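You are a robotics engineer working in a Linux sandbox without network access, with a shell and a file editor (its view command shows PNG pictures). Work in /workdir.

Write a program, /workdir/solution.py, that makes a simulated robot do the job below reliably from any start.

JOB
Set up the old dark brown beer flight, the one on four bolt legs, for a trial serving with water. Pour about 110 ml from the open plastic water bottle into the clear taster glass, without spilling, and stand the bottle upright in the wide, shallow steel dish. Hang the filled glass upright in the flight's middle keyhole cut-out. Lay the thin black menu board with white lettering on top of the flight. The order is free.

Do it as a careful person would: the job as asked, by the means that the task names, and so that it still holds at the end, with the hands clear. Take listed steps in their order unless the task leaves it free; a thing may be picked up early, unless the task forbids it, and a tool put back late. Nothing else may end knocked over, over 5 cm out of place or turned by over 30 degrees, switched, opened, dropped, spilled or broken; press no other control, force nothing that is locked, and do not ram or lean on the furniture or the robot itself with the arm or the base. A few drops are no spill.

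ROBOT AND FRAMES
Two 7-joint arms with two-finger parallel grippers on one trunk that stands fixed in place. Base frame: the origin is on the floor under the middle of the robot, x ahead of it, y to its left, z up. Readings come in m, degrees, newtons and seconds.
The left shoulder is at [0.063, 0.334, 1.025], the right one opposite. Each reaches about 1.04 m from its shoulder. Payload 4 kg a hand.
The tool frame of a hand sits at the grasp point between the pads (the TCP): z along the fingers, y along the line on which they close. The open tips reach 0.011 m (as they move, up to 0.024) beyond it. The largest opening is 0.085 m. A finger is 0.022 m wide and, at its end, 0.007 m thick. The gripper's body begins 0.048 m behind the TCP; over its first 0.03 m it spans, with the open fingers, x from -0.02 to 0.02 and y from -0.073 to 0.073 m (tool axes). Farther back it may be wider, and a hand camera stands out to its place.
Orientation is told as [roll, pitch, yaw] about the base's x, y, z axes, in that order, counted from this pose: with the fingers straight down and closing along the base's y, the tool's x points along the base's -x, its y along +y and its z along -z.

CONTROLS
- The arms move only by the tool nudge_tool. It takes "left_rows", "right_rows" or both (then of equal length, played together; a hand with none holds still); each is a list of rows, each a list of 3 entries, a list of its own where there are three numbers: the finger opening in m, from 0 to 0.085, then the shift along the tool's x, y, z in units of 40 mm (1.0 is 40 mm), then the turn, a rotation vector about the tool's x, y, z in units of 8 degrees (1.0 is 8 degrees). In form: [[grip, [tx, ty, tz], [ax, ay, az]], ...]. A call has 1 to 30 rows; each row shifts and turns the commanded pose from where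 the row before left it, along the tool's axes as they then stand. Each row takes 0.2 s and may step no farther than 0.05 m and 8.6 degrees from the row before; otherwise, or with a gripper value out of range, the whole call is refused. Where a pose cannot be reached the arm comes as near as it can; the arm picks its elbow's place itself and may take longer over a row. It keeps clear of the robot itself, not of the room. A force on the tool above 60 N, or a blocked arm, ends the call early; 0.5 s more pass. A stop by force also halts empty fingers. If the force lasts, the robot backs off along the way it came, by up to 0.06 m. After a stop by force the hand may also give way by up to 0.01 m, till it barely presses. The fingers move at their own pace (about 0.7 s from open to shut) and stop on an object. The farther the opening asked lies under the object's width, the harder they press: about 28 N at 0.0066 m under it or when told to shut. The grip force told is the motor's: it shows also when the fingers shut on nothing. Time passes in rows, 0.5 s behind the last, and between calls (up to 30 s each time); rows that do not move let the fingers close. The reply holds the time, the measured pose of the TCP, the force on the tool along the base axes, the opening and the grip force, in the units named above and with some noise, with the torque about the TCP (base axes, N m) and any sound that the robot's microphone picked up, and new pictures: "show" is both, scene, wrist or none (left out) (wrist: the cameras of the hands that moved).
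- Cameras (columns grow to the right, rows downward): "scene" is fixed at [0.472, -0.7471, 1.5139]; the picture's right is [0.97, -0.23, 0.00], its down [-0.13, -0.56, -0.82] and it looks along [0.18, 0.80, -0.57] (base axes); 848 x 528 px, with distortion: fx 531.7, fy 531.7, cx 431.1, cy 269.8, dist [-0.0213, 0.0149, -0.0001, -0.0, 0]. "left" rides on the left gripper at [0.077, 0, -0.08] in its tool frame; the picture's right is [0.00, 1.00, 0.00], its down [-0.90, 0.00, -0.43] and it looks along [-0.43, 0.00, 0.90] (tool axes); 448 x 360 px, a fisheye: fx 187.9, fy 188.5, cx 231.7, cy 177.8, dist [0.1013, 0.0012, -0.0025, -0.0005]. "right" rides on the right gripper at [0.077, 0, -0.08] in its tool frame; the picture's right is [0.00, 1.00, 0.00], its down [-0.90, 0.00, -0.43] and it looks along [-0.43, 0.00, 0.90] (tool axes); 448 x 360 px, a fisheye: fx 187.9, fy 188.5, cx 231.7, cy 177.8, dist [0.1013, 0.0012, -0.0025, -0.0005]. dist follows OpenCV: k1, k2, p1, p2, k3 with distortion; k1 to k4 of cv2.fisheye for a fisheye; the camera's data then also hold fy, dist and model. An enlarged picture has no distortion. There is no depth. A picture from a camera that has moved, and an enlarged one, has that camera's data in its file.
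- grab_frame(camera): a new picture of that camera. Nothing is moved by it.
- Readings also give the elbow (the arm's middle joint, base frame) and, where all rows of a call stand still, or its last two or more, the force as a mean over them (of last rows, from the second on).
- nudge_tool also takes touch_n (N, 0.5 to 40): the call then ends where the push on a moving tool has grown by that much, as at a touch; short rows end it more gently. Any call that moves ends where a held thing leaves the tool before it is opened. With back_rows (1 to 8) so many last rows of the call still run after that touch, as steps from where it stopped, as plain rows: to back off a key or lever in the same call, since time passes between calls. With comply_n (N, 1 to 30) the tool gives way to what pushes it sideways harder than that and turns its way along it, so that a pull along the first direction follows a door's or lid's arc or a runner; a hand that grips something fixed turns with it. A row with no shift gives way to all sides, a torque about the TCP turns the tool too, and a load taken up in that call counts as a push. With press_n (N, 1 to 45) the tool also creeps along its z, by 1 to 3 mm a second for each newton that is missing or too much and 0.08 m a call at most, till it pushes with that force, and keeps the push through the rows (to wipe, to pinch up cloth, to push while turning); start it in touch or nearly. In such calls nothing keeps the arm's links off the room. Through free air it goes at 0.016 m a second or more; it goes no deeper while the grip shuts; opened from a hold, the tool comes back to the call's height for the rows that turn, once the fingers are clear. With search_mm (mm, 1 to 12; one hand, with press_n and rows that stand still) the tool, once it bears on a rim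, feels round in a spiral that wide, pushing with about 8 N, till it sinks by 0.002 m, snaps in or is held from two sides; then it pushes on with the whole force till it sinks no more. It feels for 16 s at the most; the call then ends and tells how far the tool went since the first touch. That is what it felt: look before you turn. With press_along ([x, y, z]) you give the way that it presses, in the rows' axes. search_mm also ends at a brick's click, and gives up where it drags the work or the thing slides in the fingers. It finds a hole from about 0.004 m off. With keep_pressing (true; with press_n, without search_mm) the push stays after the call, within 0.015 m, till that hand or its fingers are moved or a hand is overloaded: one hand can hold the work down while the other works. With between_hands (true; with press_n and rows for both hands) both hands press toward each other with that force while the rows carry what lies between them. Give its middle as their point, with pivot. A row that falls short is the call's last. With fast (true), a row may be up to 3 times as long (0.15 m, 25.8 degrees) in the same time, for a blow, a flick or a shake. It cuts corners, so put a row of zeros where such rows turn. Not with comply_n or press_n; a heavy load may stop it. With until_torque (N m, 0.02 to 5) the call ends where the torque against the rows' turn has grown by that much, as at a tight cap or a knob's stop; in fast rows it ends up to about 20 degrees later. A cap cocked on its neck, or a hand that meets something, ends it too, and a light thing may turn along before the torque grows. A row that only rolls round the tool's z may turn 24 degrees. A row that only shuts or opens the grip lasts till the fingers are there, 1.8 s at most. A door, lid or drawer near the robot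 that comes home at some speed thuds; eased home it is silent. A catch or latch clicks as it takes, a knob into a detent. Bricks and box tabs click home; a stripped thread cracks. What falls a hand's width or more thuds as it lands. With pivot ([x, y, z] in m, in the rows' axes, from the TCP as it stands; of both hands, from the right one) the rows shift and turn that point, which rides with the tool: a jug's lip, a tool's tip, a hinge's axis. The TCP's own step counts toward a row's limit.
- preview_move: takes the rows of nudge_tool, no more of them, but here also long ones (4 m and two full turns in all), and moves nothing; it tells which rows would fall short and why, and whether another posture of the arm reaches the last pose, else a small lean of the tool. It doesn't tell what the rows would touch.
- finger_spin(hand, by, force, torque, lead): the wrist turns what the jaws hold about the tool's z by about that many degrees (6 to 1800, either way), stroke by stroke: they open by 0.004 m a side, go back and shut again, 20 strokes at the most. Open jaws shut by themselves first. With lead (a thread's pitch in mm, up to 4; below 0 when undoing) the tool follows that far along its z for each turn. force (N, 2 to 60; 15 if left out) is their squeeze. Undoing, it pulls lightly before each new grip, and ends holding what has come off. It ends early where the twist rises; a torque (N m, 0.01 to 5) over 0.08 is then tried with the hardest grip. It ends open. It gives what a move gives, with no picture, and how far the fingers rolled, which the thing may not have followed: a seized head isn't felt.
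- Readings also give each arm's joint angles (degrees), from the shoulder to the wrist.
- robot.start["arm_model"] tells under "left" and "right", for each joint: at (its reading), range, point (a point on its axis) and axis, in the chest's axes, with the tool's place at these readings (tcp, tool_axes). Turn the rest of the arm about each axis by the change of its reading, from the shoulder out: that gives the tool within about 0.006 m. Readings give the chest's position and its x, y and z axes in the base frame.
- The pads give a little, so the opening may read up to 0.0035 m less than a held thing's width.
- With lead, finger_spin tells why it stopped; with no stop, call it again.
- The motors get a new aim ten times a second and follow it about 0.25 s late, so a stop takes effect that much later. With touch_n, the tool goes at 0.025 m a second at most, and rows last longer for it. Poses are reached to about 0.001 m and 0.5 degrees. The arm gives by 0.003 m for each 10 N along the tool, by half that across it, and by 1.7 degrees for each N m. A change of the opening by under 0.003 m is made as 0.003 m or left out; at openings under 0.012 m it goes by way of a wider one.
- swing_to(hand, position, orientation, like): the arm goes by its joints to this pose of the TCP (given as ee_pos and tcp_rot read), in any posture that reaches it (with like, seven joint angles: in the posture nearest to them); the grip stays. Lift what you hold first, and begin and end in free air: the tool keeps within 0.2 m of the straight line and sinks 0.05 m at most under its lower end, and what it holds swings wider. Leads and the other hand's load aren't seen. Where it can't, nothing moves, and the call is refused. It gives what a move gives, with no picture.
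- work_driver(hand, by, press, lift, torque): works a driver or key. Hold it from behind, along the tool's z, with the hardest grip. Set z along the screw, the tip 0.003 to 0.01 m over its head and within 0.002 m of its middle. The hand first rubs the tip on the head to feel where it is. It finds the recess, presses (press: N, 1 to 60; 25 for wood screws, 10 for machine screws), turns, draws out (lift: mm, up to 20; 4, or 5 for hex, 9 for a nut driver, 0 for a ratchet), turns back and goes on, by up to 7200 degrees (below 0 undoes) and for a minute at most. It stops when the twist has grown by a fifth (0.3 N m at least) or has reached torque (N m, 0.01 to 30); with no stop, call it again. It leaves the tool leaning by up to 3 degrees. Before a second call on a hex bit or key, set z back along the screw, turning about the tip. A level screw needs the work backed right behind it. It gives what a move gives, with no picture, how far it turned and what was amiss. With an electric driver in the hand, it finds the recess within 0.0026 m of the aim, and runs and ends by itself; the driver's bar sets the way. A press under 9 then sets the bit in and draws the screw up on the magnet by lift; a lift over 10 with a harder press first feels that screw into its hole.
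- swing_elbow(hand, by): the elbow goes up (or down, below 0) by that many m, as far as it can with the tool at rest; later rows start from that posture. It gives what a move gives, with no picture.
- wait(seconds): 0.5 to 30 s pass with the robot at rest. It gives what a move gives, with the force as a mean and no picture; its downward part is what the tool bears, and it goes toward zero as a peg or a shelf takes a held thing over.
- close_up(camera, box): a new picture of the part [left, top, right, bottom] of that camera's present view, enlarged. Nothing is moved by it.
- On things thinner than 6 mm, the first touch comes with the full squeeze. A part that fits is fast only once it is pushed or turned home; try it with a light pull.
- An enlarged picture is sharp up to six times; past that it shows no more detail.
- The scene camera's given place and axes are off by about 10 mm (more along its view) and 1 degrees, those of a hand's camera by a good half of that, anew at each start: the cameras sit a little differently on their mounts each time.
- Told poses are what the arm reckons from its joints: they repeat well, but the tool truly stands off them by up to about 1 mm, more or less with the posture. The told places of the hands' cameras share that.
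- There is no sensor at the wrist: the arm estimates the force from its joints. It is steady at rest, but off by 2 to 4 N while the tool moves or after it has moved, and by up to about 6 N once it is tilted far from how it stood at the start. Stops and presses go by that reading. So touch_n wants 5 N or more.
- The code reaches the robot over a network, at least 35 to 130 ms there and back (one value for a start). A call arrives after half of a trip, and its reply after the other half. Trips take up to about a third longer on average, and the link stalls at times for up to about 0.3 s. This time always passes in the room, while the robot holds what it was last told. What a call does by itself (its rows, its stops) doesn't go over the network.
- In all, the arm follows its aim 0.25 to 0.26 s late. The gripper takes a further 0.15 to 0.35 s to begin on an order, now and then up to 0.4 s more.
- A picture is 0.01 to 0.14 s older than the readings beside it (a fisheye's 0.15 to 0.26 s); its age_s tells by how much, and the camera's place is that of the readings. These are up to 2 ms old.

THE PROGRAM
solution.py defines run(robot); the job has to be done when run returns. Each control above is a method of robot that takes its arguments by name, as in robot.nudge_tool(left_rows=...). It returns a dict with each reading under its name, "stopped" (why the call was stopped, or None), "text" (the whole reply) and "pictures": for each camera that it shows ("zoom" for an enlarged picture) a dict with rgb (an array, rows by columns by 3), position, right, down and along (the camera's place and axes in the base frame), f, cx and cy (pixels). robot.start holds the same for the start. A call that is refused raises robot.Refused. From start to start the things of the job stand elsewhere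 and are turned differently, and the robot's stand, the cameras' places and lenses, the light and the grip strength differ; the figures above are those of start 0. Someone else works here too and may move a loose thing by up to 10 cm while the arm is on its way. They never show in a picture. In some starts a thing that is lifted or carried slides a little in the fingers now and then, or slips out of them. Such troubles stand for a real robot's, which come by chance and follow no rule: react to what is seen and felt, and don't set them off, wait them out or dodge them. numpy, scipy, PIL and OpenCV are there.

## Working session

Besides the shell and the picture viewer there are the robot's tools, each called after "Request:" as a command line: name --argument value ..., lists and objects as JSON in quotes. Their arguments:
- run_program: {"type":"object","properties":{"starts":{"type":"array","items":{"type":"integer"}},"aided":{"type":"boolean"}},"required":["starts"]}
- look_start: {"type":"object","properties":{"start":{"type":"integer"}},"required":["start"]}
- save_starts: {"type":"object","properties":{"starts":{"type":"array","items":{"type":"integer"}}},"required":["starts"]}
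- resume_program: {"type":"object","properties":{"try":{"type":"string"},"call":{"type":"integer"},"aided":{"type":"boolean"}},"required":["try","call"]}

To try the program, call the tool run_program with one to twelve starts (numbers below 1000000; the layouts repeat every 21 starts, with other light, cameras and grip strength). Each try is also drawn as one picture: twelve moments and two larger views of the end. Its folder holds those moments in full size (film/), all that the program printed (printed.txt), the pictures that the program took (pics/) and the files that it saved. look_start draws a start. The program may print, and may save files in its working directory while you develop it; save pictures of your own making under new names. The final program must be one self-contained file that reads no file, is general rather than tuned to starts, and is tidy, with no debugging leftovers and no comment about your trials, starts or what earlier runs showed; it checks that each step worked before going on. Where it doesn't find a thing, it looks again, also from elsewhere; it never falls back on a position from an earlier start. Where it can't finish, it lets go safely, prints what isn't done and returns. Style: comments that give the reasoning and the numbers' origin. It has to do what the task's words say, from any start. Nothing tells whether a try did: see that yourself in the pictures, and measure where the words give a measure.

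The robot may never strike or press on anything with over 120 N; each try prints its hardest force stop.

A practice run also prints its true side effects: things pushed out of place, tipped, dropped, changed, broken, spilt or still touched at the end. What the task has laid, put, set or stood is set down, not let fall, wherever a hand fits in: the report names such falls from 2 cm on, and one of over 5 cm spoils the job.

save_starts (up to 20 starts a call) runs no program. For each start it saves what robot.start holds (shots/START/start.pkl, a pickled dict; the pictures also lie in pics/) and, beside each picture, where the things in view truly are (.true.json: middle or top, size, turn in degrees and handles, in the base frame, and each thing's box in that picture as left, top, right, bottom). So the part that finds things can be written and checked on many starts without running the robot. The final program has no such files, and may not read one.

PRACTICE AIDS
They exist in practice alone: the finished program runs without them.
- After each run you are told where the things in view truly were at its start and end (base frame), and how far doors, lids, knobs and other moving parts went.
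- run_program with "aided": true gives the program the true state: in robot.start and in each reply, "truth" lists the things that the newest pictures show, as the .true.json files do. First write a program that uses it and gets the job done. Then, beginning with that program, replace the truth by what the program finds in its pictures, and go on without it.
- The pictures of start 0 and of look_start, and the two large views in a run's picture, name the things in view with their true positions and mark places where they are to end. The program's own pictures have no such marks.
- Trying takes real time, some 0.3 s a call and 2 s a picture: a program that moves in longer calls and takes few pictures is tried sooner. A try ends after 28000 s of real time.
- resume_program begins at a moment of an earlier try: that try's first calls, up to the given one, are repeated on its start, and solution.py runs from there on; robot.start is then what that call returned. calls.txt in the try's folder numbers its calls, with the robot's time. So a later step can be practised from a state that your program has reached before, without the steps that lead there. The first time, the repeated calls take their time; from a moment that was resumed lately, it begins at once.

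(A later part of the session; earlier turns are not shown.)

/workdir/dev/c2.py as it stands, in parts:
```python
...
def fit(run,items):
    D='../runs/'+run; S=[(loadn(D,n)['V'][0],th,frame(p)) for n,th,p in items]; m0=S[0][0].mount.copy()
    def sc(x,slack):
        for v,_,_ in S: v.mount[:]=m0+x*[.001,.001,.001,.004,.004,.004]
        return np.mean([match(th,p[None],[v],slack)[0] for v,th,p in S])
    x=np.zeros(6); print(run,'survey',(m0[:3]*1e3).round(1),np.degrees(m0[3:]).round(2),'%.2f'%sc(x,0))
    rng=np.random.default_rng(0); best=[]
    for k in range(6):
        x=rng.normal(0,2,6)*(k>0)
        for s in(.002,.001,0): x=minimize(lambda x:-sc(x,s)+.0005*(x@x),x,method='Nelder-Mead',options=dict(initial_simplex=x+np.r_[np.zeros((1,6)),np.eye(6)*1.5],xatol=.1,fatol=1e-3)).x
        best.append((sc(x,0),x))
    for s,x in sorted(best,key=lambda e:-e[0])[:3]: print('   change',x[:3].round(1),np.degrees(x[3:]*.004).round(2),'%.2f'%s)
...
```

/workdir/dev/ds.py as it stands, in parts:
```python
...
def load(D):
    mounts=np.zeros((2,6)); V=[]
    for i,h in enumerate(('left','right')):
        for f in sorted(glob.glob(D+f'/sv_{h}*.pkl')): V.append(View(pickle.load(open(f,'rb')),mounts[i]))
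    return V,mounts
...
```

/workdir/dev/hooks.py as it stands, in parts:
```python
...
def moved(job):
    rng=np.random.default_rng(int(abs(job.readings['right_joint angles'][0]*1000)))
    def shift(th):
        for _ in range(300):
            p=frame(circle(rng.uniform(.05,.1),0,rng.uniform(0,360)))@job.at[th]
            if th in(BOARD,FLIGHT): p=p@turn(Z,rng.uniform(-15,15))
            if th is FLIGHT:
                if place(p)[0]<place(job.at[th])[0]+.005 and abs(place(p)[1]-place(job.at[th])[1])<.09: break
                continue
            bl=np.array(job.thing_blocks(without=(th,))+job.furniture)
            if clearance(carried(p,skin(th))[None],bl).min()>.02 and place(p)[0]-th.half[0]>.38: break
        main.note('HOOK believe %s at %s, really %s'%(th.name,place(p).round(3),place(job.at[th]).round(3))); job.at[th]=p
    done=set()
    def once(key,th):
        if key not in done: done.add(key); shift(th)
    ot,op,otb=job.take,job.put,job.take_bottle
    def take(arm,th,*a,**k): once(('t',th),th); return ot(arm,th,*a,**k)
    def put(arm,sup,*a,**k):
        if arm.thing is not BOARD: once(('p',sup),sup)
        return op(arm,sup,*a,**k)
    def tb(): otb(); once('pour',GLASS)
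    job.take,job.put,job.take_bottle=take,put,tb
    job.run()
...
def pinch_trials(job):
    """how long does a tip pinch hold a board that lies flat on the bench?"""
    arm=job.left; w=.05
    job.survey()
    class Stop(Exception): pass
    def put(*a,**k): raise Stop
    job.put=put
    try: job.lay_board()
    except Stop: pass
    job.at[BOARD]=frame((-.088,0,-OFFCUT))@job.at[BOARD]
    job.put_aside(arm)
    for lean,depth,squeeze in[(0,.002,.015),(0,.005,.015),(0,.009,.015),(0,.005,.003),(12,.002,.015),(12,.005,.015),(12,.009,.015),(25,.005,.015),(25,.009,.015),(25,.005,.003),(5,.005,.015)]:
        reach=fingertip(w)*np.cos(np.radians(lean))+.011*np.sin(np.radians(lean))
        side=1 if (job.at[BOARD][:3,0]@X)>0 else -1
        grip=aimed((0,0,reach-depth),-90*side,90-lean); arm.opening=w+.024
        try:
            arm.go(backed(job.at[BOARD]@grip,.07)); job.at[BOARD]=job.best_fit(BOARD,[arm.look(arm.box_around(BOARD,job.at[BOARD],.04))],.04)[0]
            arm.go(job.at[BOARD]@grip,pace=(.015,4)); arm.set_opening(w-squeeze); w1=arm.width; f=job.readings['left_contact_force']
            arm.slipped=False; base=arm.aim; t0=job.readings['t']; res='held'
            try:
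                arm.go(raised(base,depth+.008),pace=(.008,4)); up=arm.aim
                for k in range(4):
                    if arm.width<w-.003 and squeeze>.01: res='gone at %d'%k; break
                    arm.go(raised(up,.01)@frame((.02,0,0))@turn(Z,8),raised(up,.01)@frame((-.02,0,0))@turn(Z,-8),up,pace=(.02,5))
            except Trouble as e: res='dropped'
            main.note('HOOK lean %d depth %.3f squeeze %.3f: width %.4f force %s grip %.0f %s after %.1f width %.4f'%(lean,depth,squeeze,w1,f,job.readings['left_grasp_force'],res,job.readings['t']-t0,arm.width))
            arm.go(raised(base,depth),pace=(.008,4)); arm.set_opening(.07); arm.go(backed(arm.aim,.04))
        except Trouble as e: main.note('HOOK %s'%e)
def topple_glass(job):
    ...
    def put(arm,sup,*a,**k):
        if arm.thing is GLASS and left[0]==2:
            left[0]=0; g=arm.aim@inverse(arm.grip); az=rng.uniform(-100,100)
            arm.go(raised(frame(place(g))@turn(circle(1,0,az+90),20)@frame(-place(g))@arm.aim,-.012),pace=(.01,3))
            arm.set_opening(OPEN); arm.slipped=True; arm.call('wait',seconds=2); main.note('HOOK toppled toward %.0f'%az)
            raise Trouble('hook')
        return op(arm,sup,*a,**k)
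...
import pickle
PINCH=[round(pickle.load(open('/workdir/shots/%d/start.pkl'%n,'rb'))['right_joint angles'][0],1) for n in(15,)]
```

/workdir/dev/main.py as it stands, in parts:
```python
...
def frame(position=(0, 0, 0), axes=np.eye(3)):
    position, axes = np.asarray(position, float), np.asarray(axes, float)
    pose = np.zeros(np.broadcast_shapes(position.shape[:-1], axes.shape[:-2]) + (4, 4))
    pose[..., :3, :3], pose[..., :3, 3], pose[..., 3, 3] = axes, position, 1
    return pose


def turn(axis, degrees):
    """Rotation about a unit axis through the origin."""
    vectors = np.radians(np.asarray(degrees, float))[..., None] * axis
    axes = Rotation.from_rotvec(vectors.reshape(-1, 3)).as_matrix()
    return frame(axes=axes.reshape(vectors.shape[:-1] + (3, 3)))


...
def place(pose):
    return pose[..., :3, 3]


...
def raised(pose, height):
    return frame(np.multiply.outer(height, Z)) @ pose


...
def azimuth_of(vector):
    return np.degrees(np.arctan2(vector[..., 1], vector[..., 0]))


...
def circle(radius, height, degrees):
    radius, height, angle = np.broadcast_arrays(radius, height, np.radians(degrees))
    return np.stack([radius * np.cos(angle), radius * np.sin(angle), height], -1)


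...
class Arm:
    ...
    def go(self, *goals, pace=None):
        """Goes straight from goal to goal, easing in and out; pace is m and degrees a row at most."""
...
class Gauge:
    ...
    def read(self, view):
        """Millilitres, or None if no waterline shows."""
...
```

Request:
run_program --starts '[15,13,14,10,5,18]' --aided true

```text
start 15: the program ran to its end; ended at 301 s after 165 calls; force stops 0; side effects: none; picture: runs/031_start15/film.png
truly, at the start (base frame, m): water bottle middle [0.682, -0.069, 0.966], turned 143.0 degrees; taster glass middle [0.634, 0.091, 0.913], turned 77.0 degrees; steel parts dish middle [0.453, -0.035, 0.881], turned 80.0 degrees; old beer flight second keyhole top [0.752, 0.2, 0.906], turned -90.0 degrees; menu board middle [0.55, 0.28, 0.881], turned -90.0 degrees; old beer flight middle [0.783, 0.2, 0.959], turned -90.0 degrees; cherry offcut middle [0.55, 0.28, 0.87], turned -90.0 degrees; lid middle [0.5, -0.33, 0.866], turned -90.0 degrees
truly, at the end (base frame, m): water bottle middle [0.682, -0.069, 0.966], turned 143.0 degrees; taster glass middle [0.634, 0.091, 0.913], turned 77.0 degrees; steel parts dish middle [0.453, -0.035, 0.881], turned 80.0 degrees; old beer flight second keyhole top [0.752, 0.2, 0.906], turned -90.0 degrees; menu board middle [0.462, 0.285, 0.861], turned -81.0 degrees; old beer flight middle [0.783, 0.2, 0.959], turned -90.0 degrees; cherry offcut middle [0.55, 0.28, 0.87], turned -90.0 degrees; grimy carriage bolt middle [0.727, 0.334, 0.917], turned -90.0 degrees; top tool drawer middle [0.602, 0.169, 0.713], slid to 0.0 (shut 0.0, open 0.36); small-headed carriage bolt middle [0.725, 0.067, 0.917], turned -90.0 degrees; lid middle [0.5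, -0.33, 0.866], turned -90.0 degrees; grimy carriage bolt middle [0.843, 0.333, 0.917], turned -90.0 degrees; grimy carriage bolt middle [0.841, 0.075, 0.917], turned -90.0 degrees; oak flight board middle [0.78, -0.3, 0.975], turned -90.0 degrees
truly, parts that move: second toolbox latch turns from 0 (shut) to 80 (open) degrees: -0 at the start, -0 to -0 on the way, -0 at the end; first toolbox latch turns from 0 (shut) to 80 (open) degrees: -0 at the start, -0 to -0 on the way, -0 at the end; top tool drawer slides from 0 (shut) to 360 (open) mm: 0 at the start, 0 to 0 on the way, 0 at the end; middle tool drawer slides from 0 (shut) to 360 (open) mm: 0 at the start, 0 to 0 on the way, 0 at the end

start 13: the program ran to its end; ended at 230 s after 109 calls; force stops 0; side effects: none; picture: runs/031_start13/film.png
truly, at the start (base frame, m): water bottle middle [0.769, -0.117, 0.966], turned 104.0 degrees; taster glass middle [0.49, 0.013, 0.913], turned 24.0 degrees; steel parts dish middle [0.534, -0.153, 0.881], turned -100.0 degrees; old beer flight second keyhole top [0.752, 0.15, 0.906], turned -90.0 degrees; menu board middle [0.55, 0.23, 0.881], turned -90.0 degrees; old beer flight middle [0.783, 0.15, 0.959], turned -90.0 degrees; cherry offcut middle [0.55, 0.23, 0.87], turned -90.0 degrees; lid middle [0.5, -0.38, 0.866], turned -90.0 degrees; grimy carriage bolt middle [0.727, 0.284, 0.917], turned -90.0 degrees
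truly, at the end (base frame, m): water bottle middle [0.769, -0.117, 0.966], turned 104.0 degrees; taster glass middle [0.751, 0.15, 0.96], turned 29.0 degrees; steel parts dish middle [0.534, -0.153, 0.881], turned -100.0 degrees; old beer flight second keyhole top [0.752, 0.15, 0.906], turned -90.0 degrees; menu board middle [0.55, 0.23, 0.881], turned -90.0 degrees; old beer flight middle [0.783, 0.15, 0.959], turned -90.0 degrees; grimy carriage bolt middle [0.727, 0.284, 0.917], turned -90.0 degrees; grimy carriage bolt middle [0.843, 0.283, 0.917], turned -90.0 degrees; small-headed carriage bolt middle [0.725, 0.017, 0.917], turned -90.0 degrees; first toolbox latch middle [0.956, 0.212, 0.958], turned to -0.0 degrees (shut 0.0, open 80.0); grimy carriage bolt middle [0.841, 0.025, 0.917], turned -90.0 degrees; cherry offcut middle [0.55, 0.23, 0.87], turned -90.0 degrees; lid middle [0.5, -0.38, 0.866], turned -90.0 degrees; toolbox handle middle [1.052, 0.095, 1.021], turned to -0.0 degrees (shut 0.0, open 90.0); second toolbox latch middle [0.956, -0.022, 0.958], turned to -0.0 degrees (shut 0.0, open 80.0); toolbox lid middle [1.064, 0.095, 0.988], turned to -0.0 degrees (shut 0.0, open 100.0)
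truly, parts that move: first toolbox latch turns from 0 (shut) to 80 (open) degrees: -0 at the start, -0 to -0 on the way, -0 at the end; second toolbox latch turns from 0 (shut) to 80 (open) degrees: -0 at the start, -0 to -0 on the way, -0 at the end; toolbox handle turns from 0 (shut) to 90 (open) degrees: -0 at the start, -0 to -0 on the way, -0 at the end; top tool drawer slides from 0 (shut) to 360 (open) mm: 0 at the start, 0 to 0 on the way, 0 at the end; toolbox lid turns from 0 (shut) to 100 (open) degrees: -0 at the start, -0 to -0 on the way, -0 at the end
Trouble while trying to hang the glass: hook.
Trouble while trying to hang the glass: the glass is no longer where it was.
Done, with 0 ml in the glass.

start 14: the program ran to its end; ended at 185 s after 89 calls; force stops 0; side effects: none; picture: runs/031_start14/film.png
truly, at the start (base frame, m): water bottle middle [0.764, -0.024, 0.966], turned 177.0 degrees; taster glass middle [0.504, 0.041, 0.913], turned 138.0 degrees; steel parts dish middle [0.537, -0.151, 0.881], turned -120.0 degrees; old beer flight second keyhole top [0.752, 0.2, 0.906], turned -90.0 degrees; menu board middle [0.55, 0.28, 0.881], turned -90.0 degrees; old beer flight middle [0.783, 0.2, 0.959], turned -90.0 degrees; lid middle [0.5, -0.33, 0.866], turned -90.0 degrees; cherry offcut middle [0.55, 0.28, 0.87], turned -90.0 degrees
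truly, at the end (base frame, m): water bottle middle [0.764, -0.024, 0.966], turned 177.0 degrees; taster glass middle [0.751, 0.199, 0.96], turned 155.0 degrees; steel parts dish middle [0.537, -0.151, 0.881], turned -120.0 degrees; old beer flight second keyhole top [0.752, 0.2, 0.906], turned -90.0 degrees; menu board middle [0.55, 0.28, 0.881], turned -90.0 degrees; old beer flight middle [0.783, 0.2, 0.959], turned -90.0 degrees; small-headed carriage bolt middle [0.725, 0.067, 0.917], turned -90.0 degrees; grimy carriage bolt middle [0.727, 0.334, 0.917], turned -90.0 degrees; grimy carriage bolt middle [0.841, 0.075, 0.917], turned -90.0 degrees; grimy carriage bolt middle [0.843, 0.333, 0.917], turned -90.0 degrees; cherry offcut middle [0.55, 0.28, 0.87], turned -90.0 degrees; first toolbox latch middle [0.956, 0.262, 0.958], turned to -0.0 degrees (shut 0.0, open 80.0); lid middle [0.5, -0.33, 0.866], turned -90.0 degrees; second toolbox latch middle [0.956, 0.028, 0.958], turned to -0.0 degrees (shut 0.0, open 80.0); toolbox handle middle [1.052, 0.145, 1.021], turned to -0.0 degrees (shut 0.0, open 90.0); sandpaper strip middle [0.913, 0.058, 0.86], its own corners [[0.907, 0.119, 0.86], [0.88, 0.007, 0.86], [0.919, -0.002, 0.861], [0.946, 0.109, 0.86]], 100% lying open
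truly, parts that move: second toolbox latch turns from 0 (shut) to 80 (open) degrees: -0 at the start, -0 to -0 on the way, -0 at the end; first toolbox latch turns from 0 (shut) to 80 (open) degrees: -0 at the start, -0 to -0 on the way, -0 at the end; top tool drawer slides from 0 (shut) to 360 (open) mm: 0 at the start, 0 to 0 on the way, 0 at the end; toolbox lid turns from 0 (shut) to 100 (open) degrees: -0 at the start, -0 to -0 on the way, -0 at the end; toolbox handle turns from 0 (shut) to 90 (open) degrees: -0 at the start, -0 to -0 on the way, -0 at the end
Trouble while trying to hang the glass: hook.
Done, with 0 ml in the glass.

start 10: the program ran to its end; ended at 215 s after 107 calls; force stops 0; side effects: none; picture: runs/031_start10/film.png
truly, at the start (base frame, m): water bottle middle [0.74, -0.054, 0.966], turned 108.0 degrees; taster glass middle [0.636, 0.016, 0.913], turned 158.0 degrees; steel parts dish middle [0.538, -0.247, 0.881], turned -41.0 degrees; old beer flight second keyhole top [0.802, 0.15, 0.906], turned -90.0 degrees; menu board middle [0.6, 0.23, 0.881], turned -90.0 degrees; old beer flight middle [0.833, 0.15, 0.959], turned -90.0 degrees; cherry offcut middle [0.6, 0.23, 0.87], turned -90.0 degrees; lid middle [0.55, -0.38, 0.866], turned -90.0 degrees
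truly, at the end (base frame, m): water bottle middle [0.74, -0.054, 0.966], turned 108.0 degrees; taster glass middle [0.802, 0.149, 0.963], turned -168.0 degrees; steel parts dish middle [0.538, -0.247, 0.881], turned -41.0 degrees; old beer flight second keyhole top [0.802, 0.149, 0.906], turned -90.0 degrees; menu board middle [0.6, 0.23, 0.881], turned -90.0 degrees; old beer flight middle [0.833, 0.149, 0.959], turned -90.0 degrees; small-headed carriage bolt middle [0.775, 0.016, 0.917], turned -90.0 degrees; grimy carriage bolt middle [0.777, 0.284, 0.917], turned -90.0 degrees; grimy carriage bolt middle [0.892, 0.024, 0.917], turned -90.0 degrees; grimy carriage bolt middle [0.892, 0.282, 0.917], turned -90.0 degrees; cherry offcut middle [0.6, 0.23, 0.87], turned -90.0 degrees; first toolbox latch middle [1.006, 0.212, 0.958], turned to -0.0 degrees (shut 0.0, open 80.0); lid middle [0.55, -0.38, 0.866], turned -90.0 degrees; second toolbox latch middle [1.006, -0.022, 0.958], turned to -0.0 degrees (shut 0.0, open 80.0); toolbox handle middle [1.102, 0.095, 1.021], turned to -0.0 degrees (shut 0.0, open 90.0); sandpaper strip middle [0.963, 0.009, 0.86], its own corners [[0.957, 0.069, 0.86], [0.93, -0.042, 0.86], [0.969, -0.052, 0.861], [0.996, 0.06, 0.86]], 100% lying open
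truly, parts that move: first toolbox latch turns from 0 (shut) to 80 (open) degrees: -0 at the start, -0 to -0 on the way, -0 at the end; second toolbox latch turns from 0 (shut) to 80 (open) degrees: -0 at the start, -0 to -0 on the way, -0 at the end; top tool drawer slides from 0 (shut) to 360 (open) mm: 0 at the start, 0 to 0 on the way, 0 at the end; work light button slides from 0 (shut) to 2 (open) mm: -0 at the start, -0 to -0 on the way, -0 at the end; toolbox lid turns from 0 (shut) to 100 (open) degrees: -0 at the start, -0 to -0 on the way, -0 at the end; toolbox handle turns from 0 (shut) to 90 (open) degrees: -0 at the start, -0 to -0 on the way, -0 at the end
Trouble while trying to hang the glass: hook.
Trouble while trying to hang the glass: the glass is no longer where it was.
Done, with 0 ml in the glass.

start 5: the program ran to its end; ended at 194 s after 91 calls; force stops 0; side effects: none; picture: runs/031_start5/film.png
truly, at the start (base frame, m): water bottle middle [0.81, -0.154, 0.966], turned -122.0 degrees; taster glass middle [0.505, -0.049, 0.913], turned 2.0 degrees; steel parts dish middle [0.479, -0.265, 0.881], turned 108.0 degrees; old beer flight second keyhole top [0.752, 0.1, 0.906], turned -90.0 degrees; menu board middle [0.55, 0.18, 0.881], turned -90.0 degrees; old beer flight middle [0.783, 0.1, 0.959], turned -90.0 degrees; cherry offcut middle [0.55, 0.18, 0.87], turned -90.0 degrees; work light button middle [0.66, 0.418, 1.153], slid to -0.0 (shut 0.0, open 0.002); lid middle [0.5, -0.43, 0.866], turned -90.0 degrees
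truly, at the end (base frame, m): water bottle middle [0.81, -0.154, 0.966], turned -122.0 degrees; taster glass middle [0.752, 0.1, 0.963], turned 41.0 degrees; steel parts dish middle [0.479, -0.265, 0.881], turned 108.0 degrees; old beer flight second keyhole top [0.752, 0.1, 0.906], turned -90.0 degrees; menu board middle [0.55, 0.18, 0.881], turned -90.0 degrees; old beer flight middle [0.783, 0.1, 0.959], turned -90.0 degrees; small-headed carriage bolt middle [0.725, -0.033, 0.917], turned -90.0 degrees; grimy carriage bolt middle [0.727, 0.235, 0.917], turned -90.0 degrees; grimy carriage bolt middle [0.841, -0.025, 0.917], turned -90.0 degrees; grimy carriage bolt middle [0.843, 0.233, 0.917], turned -90.0 degrees; cherry offcut middle [0.55, 0.18, 0.87], turned -90.0 degrees; first toolbox latch middle [0.956, 0.162, 0.958], turned to -0.0 degrees (shut 0.0, open 80.0); second toolbox latch middle [0.956, -0.072, 0.958], turned to -0.0 degrees (shut 0.0, open 80.0); lid middle [0.5, -0.43, 0.866], turned -90.0 degrees; toolbox handle middle [1.052, 0.045, 1.021], turned to -0.0 degrees (shut 0.0, open 90.0); sandpaper strip middle [0.913, -0.041, 0.86], its own corners [[0.907, 0.019, 0.86], [0.88, -0.092, 0.86], [0.919, -0.102, 0.861], [0.946, 0.01, 0.86]], 100% lying open
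truly, parts that move: work light button slides from 0 (shut) to 2 (open) mm: -0 at the start, -0 to -0 on the way, -0 at the end; first toolbox latch turns from 0 (shut) to 80 (open) degrees: -0 at the start, -0 to -0 on the way, -0 at the end; second toolbox latch turns from 0 (shut) to 80 (open) degrees: -0 at the start, -0 to -0 on the way, -0 at the end; toolbox handle turns from 0 (shut) to 90 (open) degrees: -0 at the start, -0 to -0 on the way, -0 at the end; top tool drawer slides from 0 (shut) to 360 (open) mm: 0 at the start, 0 to 0 on the way, 0 at the end
Trouble while trying to hang the glass: hook.
Done, with 0 ml in the glass.

start 18: the program ran to its end; ended at 228 s after 113 calls; force stops 0; side effects: none; picture: runs/031_start18/film.png
truly, at the start (base frame, m): water bottle middle [0.684, -0.118, 0.966], turned 91.0 degrees; taster glass middle [0.454, 0.128, 0.913], turned -177.0 degrees; steel parts dish middle [0.521, -0.243, 0.881], turned -158.0 degrees; old beer flight second keyhole top [0.752, 0.15, 0.906], turned -90.0 degrees; menu board middle [0.55, 0.23, 0.881], turned -90.0 degrees; old beer flight middle [0.783, 0.15, 0.959], turned -90.0 degrees; cherry offcut middle [0.55, 0.23, 0.87], turned -90.0 degrees; lid middle [0.5, -0.38, 0.866], turned -90.0 degrees
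truly, at the end (base frame, m): water bottle middle [0.684, -0.118, 0.966], turned 91.0 degrees; taster glass middle [0.751, 0.15, 0.962], turned 162.0 degrees; steel parts dish middle [0.521, -0.243, 0.881], turned -158.0 degrees; old beer flight second keyhole top [0.752, 0.15, 0.906], turned -90.0 degrees; menu board middle [0.55, 0.23, 0.881], turned -90.0 degrees; old beer flight middle [0.783, 0.15, 0.959], turned -90.0 degrees; small-headed carriage bolt middle [0.725, 0.017, 0.917], turned -90.0 degrees; grimy carriage bolt middle [0.727, 0.285, 0.917], turned -90.0 degrees; grimy carriage bolt middle [0.841, 0.025, 0.917], turned -90.0 degrees; grimy carriage bolt middle [0.843, 0.283, 0.917], turned -90.0 degrees; cherry offcut middle [0.55, 0.23, 0.87], turned -90.0 degrees; first toolbox latch middle [0.956, 0.212, 0.958], turned to -0.0 degrees (shut 0.0, open 80.0); lid middle [0.5, -0.38, 0.866], turned -90.0 degrees; second toolbox latch middle [0.956, -0.022, 0.958], turned to -0.0 degrees (shut 0.0, open 80.0); toolbox handle middle [1.052, 0.095, 1.021], turned to -0.0 degrees (shut 0.0, open 90.0); sandpaper strip middle [0.913, 0.008, 0.86], its own corners [[0.907, 0.069, 0.86], [0.88, -0.043, 0.86], [0.918, -0.052, 0.861], [0.946, 0.059, 0.86]], 100% lying open
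truly, parts that move: first toolbox latch turns from 0 (shut) to 80 (open) degrees: -0 at the start, -0 to -0 on the way, -0 at the end; second toolbox latch turns from 0 (shut) to 80 (open) degrees: -0 at the start, -0 to -0 on the way, -0 at the end; top tool drawer slides from 0 (shut) to 360 (open) mm: 0 at the start, 0 to 0 on the way, 0 at the end; toolbox lid turns from 0 (shut) to 100 (open) degrees: -0 at the start, -0 to -0 on the way, -0 at the end; toolbox handle turns from 0 (shut) to 90 (open) degrees: -0 at the start, -0 to -0 on the way, -0 at the end
Trouble while trying to hang the glass: the glass is no longer where it was.
Trouble while trying to hang the glass: hook.
Done, with 0 ml in the glass.
```

```bash
cd /workdir/runs; grep HOOK 031_start15/log.txt | cut -c1-170; for d in 13 14 10 5 18; do echo == $d; sed -n '/take the glass/,$p' 031_start$d/log.txt | grep -E "HOOK|detect glass|Trouble|grip az|in hand|down:" | cut -c1-150; done
```

```text
c0 0.0 HOOK key 34.0
c51 118.5 HOOK lean 0 depth 0.002 squeeze 0.015: width 0.0355 force [-2.1, 0.6, 13.1] grip 0 gone at 0 after 1.0 width 0.0348
c60 131.1 HOOK lean 0 depth 0.005 squeeze 0.015: width 0.0348 force [-2.5, -0.4, 18.5] grip 0 dropped after 1.2 width 0.0337
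c69 144.2 HOOK lean 0 depth 0.009 squeeze 0.015: width 0.0332 force [-5.2, 1.2, 28.1] grip 0 dropped after 1.4 width 0.0352
c82 167.9 HOOK lean 0 depth 0.005 squeeze 0.003: width 0.0423 force [-0.9, -1.2, 5.9] grip 0 held after 12.4 width 0.0473
c91 179.2 HOOK lean 12 depth 0.002 squeeze 0.015: width 0.0355 force [-0.8, -0.2, 3.6] grip 0 gone at 0 after 1.0 width 0.0352
c104 201.7 HOOK lean 12 depth 0.005 squeeze 0.015: width 0.0500 force [-1.9, -0.6, 1.0] grip 33 held after 12.4 width 0.0500
c117 224.8 HOOK lean 12 depth 0.009 squeeze 0.015: width 0.0500 force [-1.8, -0.2, 8.1] grip 32 held after 12.7 width 0.0500
c127 238.2 HOOK lean 25 depth 0.005 squeeze 0.015: width 0.0496 force [-2.3, -0.7, 2.9] grip 0 dropped after 3.3 width 0.0352
c140 262.7 HOOK lean 25 depth 0.009 squeeze 0.015: width 0.0500 force [-7.9, 3.5, 26.3] grip 32 held after 12.5 width 0.0500
c153 285.2 HOOK lean 25 depth 0.005 squeeze 0.003: width 0.0500 force [-4.0, 2.5, 15.2] grip 17 held after 12.3 width 0.0500
c162 296.9 HOOK lean 5 depth 0.005 squeeze 0.015: width 0.0325 force [-3.4, -0.3, 19.3] grip 0 dropped after 1.2 width 0.0316
== 13
c29 82.3 grip az -10 pitch 35 joints [ 71.  -4.  -1. 112.  59.  57. -90.]
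c33 91.7 [6] detect glass at 0.860: 1.04 / 0.00 pos [0.4896 0.0136 0.8596] err [-0.4  0.6 -0.9] tilt 0
c36 94.3 [7] detect glass at 0.860: 0.94 / 0.00 pos [0.4899 0.0134 0.8596] err [-0.1  0.4 -0.9] tilt 0
c42 107.3 HOOK toppled toward 77
c42 107.3 Trouble while trying to hang the glass: hook.
c60 142.2 [8] detect glass at 0.860: 0.66 / 0.24 pos [0.4906 0.0179 0.8596] err [-0.4 -0.1 -0.9] tilt 0
c60 142.2 grip az 0 pitch 25 joints [  82.    5.   -0.  112.   70.   72. -112.]
c64 150.4 [9] detect glass at 0.860: 0.25 / 0.14 pos [0.513  0.0075 0.8596] err [-58.   19.5  -0.9] tilt 0
c64 150.4 Trouble while trying to hang the glass: the glass is no longer where it was.
c79 177.2 [10] detect glass at 0.860: 0.61 / 0.27 pos [ 0.5696 -0.0107  0.8596] err [-1.4  1.3 -0.9] tilt 0
c79 177.2 grip az -60 pitch 35 joints [  6.   5.  -0. 103. -59.  51.  85.]
c83 185.1 [11] detect glass at 0.860: 0.90 / 0.22 pos [ 0.57   -0.0117  0.8596] err [-1.   0.3 -0.9] tilt 0
c86 187.7 [12] detect glass at 0.860: 0.90 / 0.00 pos [ 0.5703 -0.0118  0.8596] err [-0.7  0.2 -0.9] tilt 0
c89 193.3 put the glass down: 73 of 117, cost 2.1
c97 208.8 [14] in hand glass shift [ 1.5  0.  -0. ] turn 0.6 width 0.0640 pos [0.7517 0.1485 1.    ] err [-0.7  0.1  0.5] tilt 0
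c101 214.2 [15] in hand glass shift [-0.  -0.   0.3] turn 0.0 width 0.0640 pos [0.7514 0.1493 0.9249] err [-0.6 -0.7  0.4] tilt 1
c103 218.8 down: aim -0.0020 real -0.0004 force [-3.2, 0.5, 0.7]
c107 224.0 [16] detect glass at 0.909: 0.76 / 0.00 pos [0.7501 0.1499 0.9086] err [-0.9 -0.1  1.1] tilt 1
== 14
c29 79.7 grip az -60 pitch 35 joints [ -4.  -4.  -0. 113. -60.  58.  91.]
c33 88.5 [6] detect glass at 0.858: 1.07 / 0.00 pos [0.5034 0.04   0.8584] err [-0.6 -1.  -2.1] tilt 0
c36 91.2 [7] detect glass at 0.858: 0.95 / 0.00 pos [0.5035 0.0399 0.8584] err [-0.5 -1.1 -2.1] tilt 0
c42 103.7 HOOK toppled toward -24
c42 103.7 Trouble while trying to hang the glass: hook.
c58 129.7 [8] detect glass at 0.858: 0.68 / 0.31 pos [0.5085 0.0403 0.8584] err [-0.5  2.3 -2.1] tilt 0
c58 129.7 grip az 10 pitch 25 joints [  79.   11.   -0.  105.   67.   79. -114.]
c62 137.8 [9] detect glass at 0.858: 0.99 / 0.00 pos [0.5095 0.0379 0.8584] err [ 0.5 -0.1 -2.1] tilt 0
c65 140.3 [10] detect glass at 0.858: 0.89 / 0.00 pos [0.5099 0.038  0.8584] err [ 0.9  0.  -2.1] tilt 0
c68 146.1 put the glass down: 58 of 117, cost 2.2
c77 163.2 [12] in hand glass shift [ 0.9 -0.1 -0.4] turn 0.0 width 0.0636 pos [0.7506 0.2    0.9982] err [-0.3 -0.  -0.3] tilt 0
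c81 168.3 [13] in hand glass shift [ 1.6 -0.4 -0.3] turn 0.4 width 0.0636 pos [0.7521 0.2005 0.9252] err [-0.   0.4 -0.3] tilt 0
c83 172.7 down: aim -0.0020 real 0.0001 force [-5.1, -0.2, 3.5]
c87 177.9 [14] detect glass at 0.907: 0.82 / 0.00 pos [0.7505 0.1995 0.9074] err [-0.5  0.5 -0.1] tilt 0
== 10
c29 79.5 grip az -10 pitch 35 joints [ 47.   6.  -0. 102.  55.  38. -73.]
c33 87.8 [6] detect glass at 0.859: 0.97 / 0.00 pos [0.6366 0.0166 0.8594] err [ 0.6  0.6 -1.1] tilt 0
c36 90.1 [7] detect glass at 0.859: 0.90 / 0.00 pos [0.6364 0.0167 0.8594] err [ 0.4  0.7 -1.1] tilt 0
c42 102.8 HOOK toppled toward 88
c42 102.8 Trouble while trying to hang the glass: hook.
c58 130.9 [8] detect glass at 0.859: 0.62 / 0.29 pos [0.6378 0.0205 0.8594] err [ 1.8 -0.5 -1.1] tilt 0
c58 130.9 grip az -60 pitch 35 joints [  0.  14.  -0.  92. -58.  56.  86.]
c62 138.3 [9] detect glass at 0.859: 0.17 / 0.15 pos [ 0.6114 -0.0019  0.8594] err [-39.6  50.1  -1.1] tilt 0
c62 138.3 Trouble while trying to hang the glass: the glass is no longer where it was.
c77 162.5 [10] detect glass at 0.859: 0.65 / 0.27 pos [ 0.6508 -0.0515  0.8594] err [-0.2  0.5 -1.1] tilt 0
c77 162.5 grip az -20 pitch 25 joints [  48.    7.    0.  109.   88.   25. -100.]
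c81 170.8 [11] detect glass at 0.859: 0.98 / 0.00 pos [ 0.6514 -0.0515  0.8594] err [ 0.4  0.5 -1.1] tilt 0
c84 173.1 [12] detect glass at 0.859: 0.92 / 0.18 pos [ 0.6521 -0.0516  0.8594] err [ 1.1  0.4 -1.1] tilt 0
c87 178.7 put the glass down: 51 of 117, cost 2.5
c95 193.4 [14] in hand glass shift [-1.4  0.5  0.4] turn 0.0 width 0.0632 pos [0.8022 0.1486 0.9967] err [-0.  -0.5 -2.8] tilt 0
c99 198.5 [15] in hand glass shift [-2.6  0.1  0.5] turn 1.0 width 0.0632 pos [0.7991 0.1483 0.9215] err [-1.2  0.3 -4. ] tilt 0
c101 202.9 down: aim -0.0020 real -0.0011 force [-2.3, 1.6, 3.0]
c105 208.7 [16] detect glass at 0.908: 0.61 / 0.00 pos [0.8021 0.1485 0.9084] err [ 0.1 -0.5 -2.1] tilt 1
== 5
c29 79.8 grip az -20 pitch 35 joints [ 66.  -2.  -0. 110.  58.  44. -80.]
c33 88.6 [6] detect glass at 0.859: 0.89 / 0.00 pos [ 0.506  -0.049   0.8588] err [ 1.   0.  -1.7] tilt 0
c36 91.0 [7] detect glass at 0.859: 0.84 / 0.17 pos [ 0.5055 -0.0489  0.8588] err [ 0.5  0.1 -1.7] tilt 0
c42 103.7 HOOK toppled toward 52
c42 103.7 Trouble while trying to hang the glass: hook.
c60 139.8 [8] detect glass at 0.859: 0.60 / 0.23 pos [ 0.506  -0.046   0.8588] err [ 1.  -1.  -1.7] tilt 0
c60 139.8 grip az -20 pitch 35 joints [ 66.  -2.   0. 111.  58.  44. -79.]
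c64 147.1 [9] detect glass at 0.859: 0.90 / 0.19 pos [ 0.5056 -0.0446  0.8588] err [ 0.6  0.4 -1.7] tilt 0
c67 149.6 [10] detect glass at 0.859: 0.83 / 0.16 pos [ 0.5064 -0.0444  0.8588] err [ 1.4  0.6 -1.7] tilt 0
c70 155.1 put the glass down: 75 of 117, cost 2.3
c79 172.2 [12] in hand glass shift [0.8 0.4 0. ] turn 0.4 width 0.0640 pos [0.7518 0.0981 0.9982] err [ 0.2 -0.7 -0.3] tilt 0
c83 177.5 [13] in hand glass shift [ 1.6 -0.1 -0.8] turn 0.0 width 0.0640 pos [0.7517 0.0994 0.925 ] err [-0.3 -0.5  0.5] tilt 0
c85 182.0 down: aim 0.0034 real 0.0034 force [-1.0, 0.3, 2.6]
c89 187.1 [14] detect glass at 0.908: 0.57 / 0.00 pos [0.7528 0.0999 0.9078] err [ 0.8 -0.1 -2.7] tilt 0
== 18
c29 75.1 grip az -70 pitch 35 joints [-26.   1.   0. 108. -55.  84. 108.]
c33 85.0 [6] detect glass at 0.858: 0.81 / 0.00 pos [0.4538 0.1264 0.8581] err [-0.2 -1.6 -2.4] tilt 0
c36 87.3 [7] detect glass at 0.858: 0.14 / 0.12 pos [0.435  0.1245 0.8581] err [ -7.  -73.5  -2.4] tilt 0
c36 87.3 Trouble while trying to hang the glass: the glass is no longer where it was.
c51 112.7 [8] detect glass at 0.858: 0.68 / 0.22 pos [0.4424 0.1979 0.8581] err [ 0.4 -0.1 -2.4] tilt 0
c51 112.7 grip az 40 pitch 25 joints [  77.   15.   -0.  100.   55.  102. -125.]
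c55 121.3 [9] detect glass at 0.858: 0.74 / 0.21 pos [0.443  0.1989 0.8581] err [ 1.   0.9 -2.4] tilt 0
c58 123.7 [10] detect glass at 0.858: 0.76 / 0.29 pos [0.4426 0.1989 0.8581] err [ 0.6  0.9 -2.4] tilt 0
c64 136.4 HOOK toppled toward -6
c64 136.4 Trouble while trying to hang the glass: hook.
c82 172.7 [11] detect glass at 0.858: 0.53 / 0.28 pos [0.4487 0.1968 0.8581] err [ 0.7 -0.2 -2.4] tilt 0
c82 172.7 grip az 40 pitch 35 joints [  71.   11.    0.   96.   50.   97. -116.]
c86 179.9 [12] detect glass at 0.858: 0.96 / 0.17 pos [0.4483 0.1978 0.8581] err [ 0.3  0.8 -2.4] tilt 0
c89 182.4 [13] detect glass at 0.858: 0.95 / 0.32 pos [0.4479 0.198  0.8581] err [-0.1  1.  -2.4] tilt 0
c92 187.8 put the glass down: 88 of 117, cost 2.0
c101 205.6 [15] in hand glass shift [ 6.8  0.8 -0.4] turn 1.4 width 0.0636 pos [0.7534 0.1489 1.0029] err [ 0.5 -1.6  0.4] tilt 2
c105 210.8 [16] in hand glass shift [-0.5 -0.3  0.8] turn 0.4 width 0.0636 pos [0.7528 0.1503 0.9221] err [ 0.5 -0.7 -0.4] tilt 1
c107 215.3 down: aim 0.0029 real 0.0029 force [-0.6, -1.2, 3.4]
c111 220.4 [17] detect glass at 0.907: 0.68 / 0.00 pos [0.7527 0.1491 0.9071] err [ 1.7 -0.9 -2.4] tilt 1
```

```bash
cd /workdir/runs; sed -n '/HOOK/,$p' 025_start2/log.txt | grep -E "grip az|width|Trouble" | cut -c1-110 | head -24; cd ../dev; python3 - <<'EOF'
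s=open('hooks.py').read()
a=s.index('[(0,.002,.015)'); b=s.index(':\n',a)
s=s[:a]+'[(12,.007,.015),(12,.01,.015),(18,.007,.015),(18,.01,.015),(25,.009,.015),(25,.012,.015),(12,.008,.005),(18,.008,.005),(25,.009,.005),(35,.009,.015),(35,.009,.005)]'+s[b:]
s=s.replace('for k in range(4):','for k in range(6):').replace("turn(circle(1,0,az+90),20)@frame(-place(g))@arm.aim,-.012)","turn(circle(1,0,az+90),45)@frame(-place(g))@arm.aim,-.005)").replace('for n in(15,)','for n in(15,2)').replace('az=rng.uniform(-100,100)','az=azimuth_of(arm.aim[:3,2])+rng.uniform(-70,70)')
s=s.replace("arm.go(raised(up,.01)@frame((.02,0,0))@turn(Z,8),raised(up,.01)@frame((-.02,0,0))@turn(Z,-8),up,pace=(.02,5))","arm.go(raised(up,.02)@frame((.02,0,0))@turn(X,15),raised(up,.02)@frame((-.02,0,0))@turn(X,-15),up,pace=(.02,5))")
open('hooks.py','w').write(s)
import pickle
print([(n,pickle.load(open('/workdir/shots/%d/start.pkl'%n,'rb'))['right_joint angles'][0]) for n in (15,2,13,14,10,5,18)])
EOF
```

```text
c41 103.2 grip check width 0.0499
c44 109.7 Trouble while trying to lay the menu board on the flight: hook.
c58 131.8 grip az 90 pitch 90 joints [  9.  21.   0.  58.  -0. 101. -99.]
c67 147.1 width 0.0353 force 0.7
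c68 149.3 Trouble while trying to lay the menu board on the flight: the fingers did not close on the menu boar
c83 175.3 grip az -90 pitch 90 joints [  9.  21.  -0.  58.   0. 101.  81.]
c92 188.5 width 0.0353 force 1.1
c93 190.7 Trouble while trying to lay the menu board on the flight: the fingers did not close on the menu boar
c108 216.0 grip az 90 pitch 90 joints [  9.  21.   0.  57.  -0. 101. -99.]
c117 231.2 width 0.0353 force 0.9
c118 233.3 Trouble while trying to lay the menu board on the flight: the fingers did not close on the menu boa
c150 307.8 grip az 90 pitch 90 joints [  9.  21.  -0.  58.   0. 101. -99.]
c159 322.6 width 0.0355 force 3.4
c160 325.1 Trouble while trying to lay the menu board on the flight: the fingers did not close on the menu boa
c175 351.4 grip az 90 pitch 90 joints [  5.  21.   0.  58.  -0. 101. -95.]
c184 374.2 width 0.0355 force 2.7
c185 376.8 Trouble while trying to lay the menu board on the flight: the fingers did not close on the menu boa
c202 415.4 grip az 90 pitch 90 joints [  9.  22.   0.  57.  -0. 101. -99.]
c211 435.8 width 0.0317 force 2.7
c212 438.0 Trouble while trying to lay the menu board on the flight: the fingers did not close on the menu boa
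c227 471.6 grip az 90 pitch 90 joints [  5.  21.   0.  58.  -0. 101. -95.]
c236 486.1 width 0.0319 force 2.9
c237 488.6 Trouble while trying to lay the menu board on the flight: the fingers did not close on the menu boa
c270 564.7 grip az -90 pitch 90 joints [  9.  22.  -0.  57.   0. 101.  81.]
[(15, 34.0), (2, 33.4), (13, 33.9), (14, 40.4), (10, 31.8), (5, 29.4), (18, -7.0)]
```

```bash
cd /workdir; ls; cat solution.py | head -50; cat dev/hooks.py
```

```text
dev
mont.py
pics
runs
shots
show_truth.py
solution.py
src
start0
import sys; sys.path.insert(0,'/workdir/dev')
import wrap, hooks
def run(robot): wrap.run(robot, hooks.mixed)
# development only: emulates disturbances by spoiling what the program believes
import numpy as np, main
from main import *
def moved(job):
    rng=np.random.default_rng(int(abs(job.readings['right_joint angles'][0]*1000)))
    def shift(th):
        for _ in range(300):
            p=frame(circle(rng.uniform(.05,.1),0,rng.uniform(0,360)))@job.at[th]
            if th in(BOARD,FLIGHT): p=p@turn(Z,rng.uniform(-15,15))
            if th is FLIGHT:
                if place(p)[0]<place(job.at[th])[0]+.005 and abs(place(p)[1]-place(job.at[th])[1])<.09: break
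                continue
            bl=np.array(job.thing_blocks(without=(th,))+job.furniture)
            if clearance(carried(p,skin(th))[None],bl).min()>.02 and place(p)[0]-th.half[0]>.38: break
        main.note('HOOK believe %s at %s, really %s'%(th.name,place(p).round(3),place(job.at[th]).round(3))); job.at[th]=p
    done=set()
    def once(key,th):
        if key not in done: done.add(key); shift(th)
    ot,op,otb=job.take,job.put,job.take_bottle
    def take(arm,th,*a,**k): once(('t',th),th); return ot(arm,th,*a,**k)
    def put(arm,sup,*a,**k):
        if arm.thing is not BOARD: once(('p',sup),sup)
        return op(arm,sup,*a,**k)
    def tb(): otb(); once('pour',GLASS)
    job.take,job.put,job.take_bottle=take,put,tb
    job.run()
def aside(job):
    done=set(); op=job.put
    mode=int(abs(job.readings['right_joint angles'][0]*1000))%2
    def put(arm,sup,*a,**k):
        th=arm.thing
        if th not in done and (th is BOARD or ALL):
            done.add(th); main.note('HOOK put aside '+th.name)
            if th is BOARD:
                job.at[BOARD]=frame((-.085,0,-OFFCUT))@job.at[BOARD]@turn(Z,TW)
            job.free_hands(); job.lost.add(th); raise Trouble('hook')
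        return op(arm,sup,*a,**k)
    job.put=put
    job.run()
def board_only(tw):
    def hook(job):
        global ALL,TW
        ALL,TW=False,tw
        job.pour=job.stand_bottle=job.hang_glass=lambda:None
        aside(job)
    return hook
def drop_glass(job):
    """lets the empty glass go at growing heights while it is lifted, and logs how it lands"""
    heights=[.04,.06,.08,.11,.14]; of=Arm.follow
    def follow(self,poses,**o):
        if self.thing is GLASS and heights:
            z=place(np.array(poses)@inverse(self.grip))[:,2]-job.bench
            if z.max()>heights[0]:
                h=heights.pop(0); k=int(np.argmax(z>h)); rows=self.rows(poses[:k+3][-30:])
                for r in rows[max(k-3,0):]: r[0]=.072
                self.call('nudge_tool',left_rows=rows); self.slipped=True
                self.call('wait',seconds=3); self.call('grab_frame',camera='scene')
                t=[t for t in job.readings.get('truth') or [] if t['name']=='taster glass']
                main.note('HOOK dropped from %.2f: %s'%(h,t and (t[0]['centre'],t[0]['tilt'])))
                if t and t[0]['tilt']>30 and not GO_ON: raise SystemExit
                return 'hook'
        return of(self,poses,**o)
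    Arm.follow=follow
    job.lay_board=job.pour=job.stand_bottle=lambda:None
    try: job.run()
    except SystemExit:
        job.left.thing=None; job.at[GLASS]=frame((*place(job.at[GLASS])[:2],job.bench)); job.retries=0
        try: job.find(GLASS)
        except Trouble as e: main.note('HOOK %s'%e)
GO_ON=False
def pinch_trials(job):
    """how long does a tip pinch hold a board that lies flat on the bench?"""
    arm=job.left; w=.05
    job.survey()
    class Stop(Exception): pass
    def put(*a,**k): raise Stop
    job.put=put
    try: job.lay_board()
    except Stop: pass
    job.at[BOARD]=frame((-.088,0,-OFFCUT))@job.at[BOARD]
    job.put_aside(arm)
    for lean,depth,squeeze in[(12,.007,.015),(12,.01,.015),(18,.007,.015),(18,.01,.015),(25,.009,.015),(25,.012,.015),(12,.008,.005),(18,.008,.005),(25,.009,.005),(35,.009,.015),(35,.009,.005)]:
        reach=fingertip(w)*np.cos(np.radians(lean))+.011*np.sin(np.radians(lean))
        side=1 if (job.at[BOARD][:3,0]@X)>0 else -1
        grip=aimed((0,0,reach-depth),-90*side,90-lean); arm.opening=w+.024
        try:
            arm.go(backed(job.at[BOARD]@grip,.07)); job.at[BOARD]=job.best_fit(BOARD,[arm.look(arm.box_around(BOARD,job.at[BOARD],.04))],.04)[0]
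            arm.go(job.at[BOARD]@grip,pace=(.015,4)); arm.set_opening(w-squeeze); w1=arm.width; f=job.readings['left_contact_force']
            arm.slipped=False; base=arm.aim; t0=job.readings['t']; res='held'
            try:
                arm.go(raised(base,depth+.008),pace=(.008,4)); up=arm.aim
                for k in range(6):
                    if arm.width<w-.003 and squeeze>.01: res='gone at %d'%k; break
                    arm.go(raised(up,.02)@frame((.02,0,0))@turn(X,15),raised(up,.02)@frame((-.02,0,0))@turn(X,-15),up,pace=(.02,5))
            except Trouble as e: res='dropped'
            main.note('HOOK lean %d depth %.3f squeeze %.3f: width %.4f force %s grip %.0f %s after %.1f width %.4f'%(lean,depth,squeeze,w1,f,job.readings['left_grasp_force'],res,job.readings['t']-t0,arm.width))
            arm.go(raised(base,depth),pace=(.008,4)); arm.set_opening(.07); arm.go(backed(arm.aim,.04))
        except Trouble as e: main.note('HOOK %s'%e)
def topple_glass(job):
    """lets the empty glass go, leaning, so that it topples; the program has to hang it all the same"""
    rng=np.random.default_rng(int(abs(job.readings['right_joint angles'][0]*1000)))
    left=[2]; op=job.put
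    def put(arm,sup,*a,**k):
        if arm.thing is GLASS and left[0]==2:
            left[0]=0; g=arm.aim@inverse(arm.grip); az=azimuth_of(arm.aim[:3,2])+rng.uniform(-70,70)
            arm.go(raised(frame(place(g))@turn(circle(1,0,az+90),45)@frame(-place(g))@arm.aim,-.005),pace=(.01,3))
            arm.set_opening(OPEN); arm.slipped=True; arm.call('wait',seconds=2); main.note('HOOK toppled toward %.0f'%az)
            raise Trouble('hook')
        return op(arm,sup,*a,**k)
    job.put=put
    job.lay_board=job.pour=job.stand_bottle=lambda:None
    job.run()
def mixed(job):
    k=round(job.readings['right_joint angles'][0],1)
    main.note('HOOK key %s'%k)
    (pinch_trials if k in PINCH else topple_glass)(job)
import pickle
PINCH=[round(pickle.load(open('/workdir/shots/%d/start.pkl'%n,'rb'))['right_joint angles'][0],1) for n in(15,2)]
```

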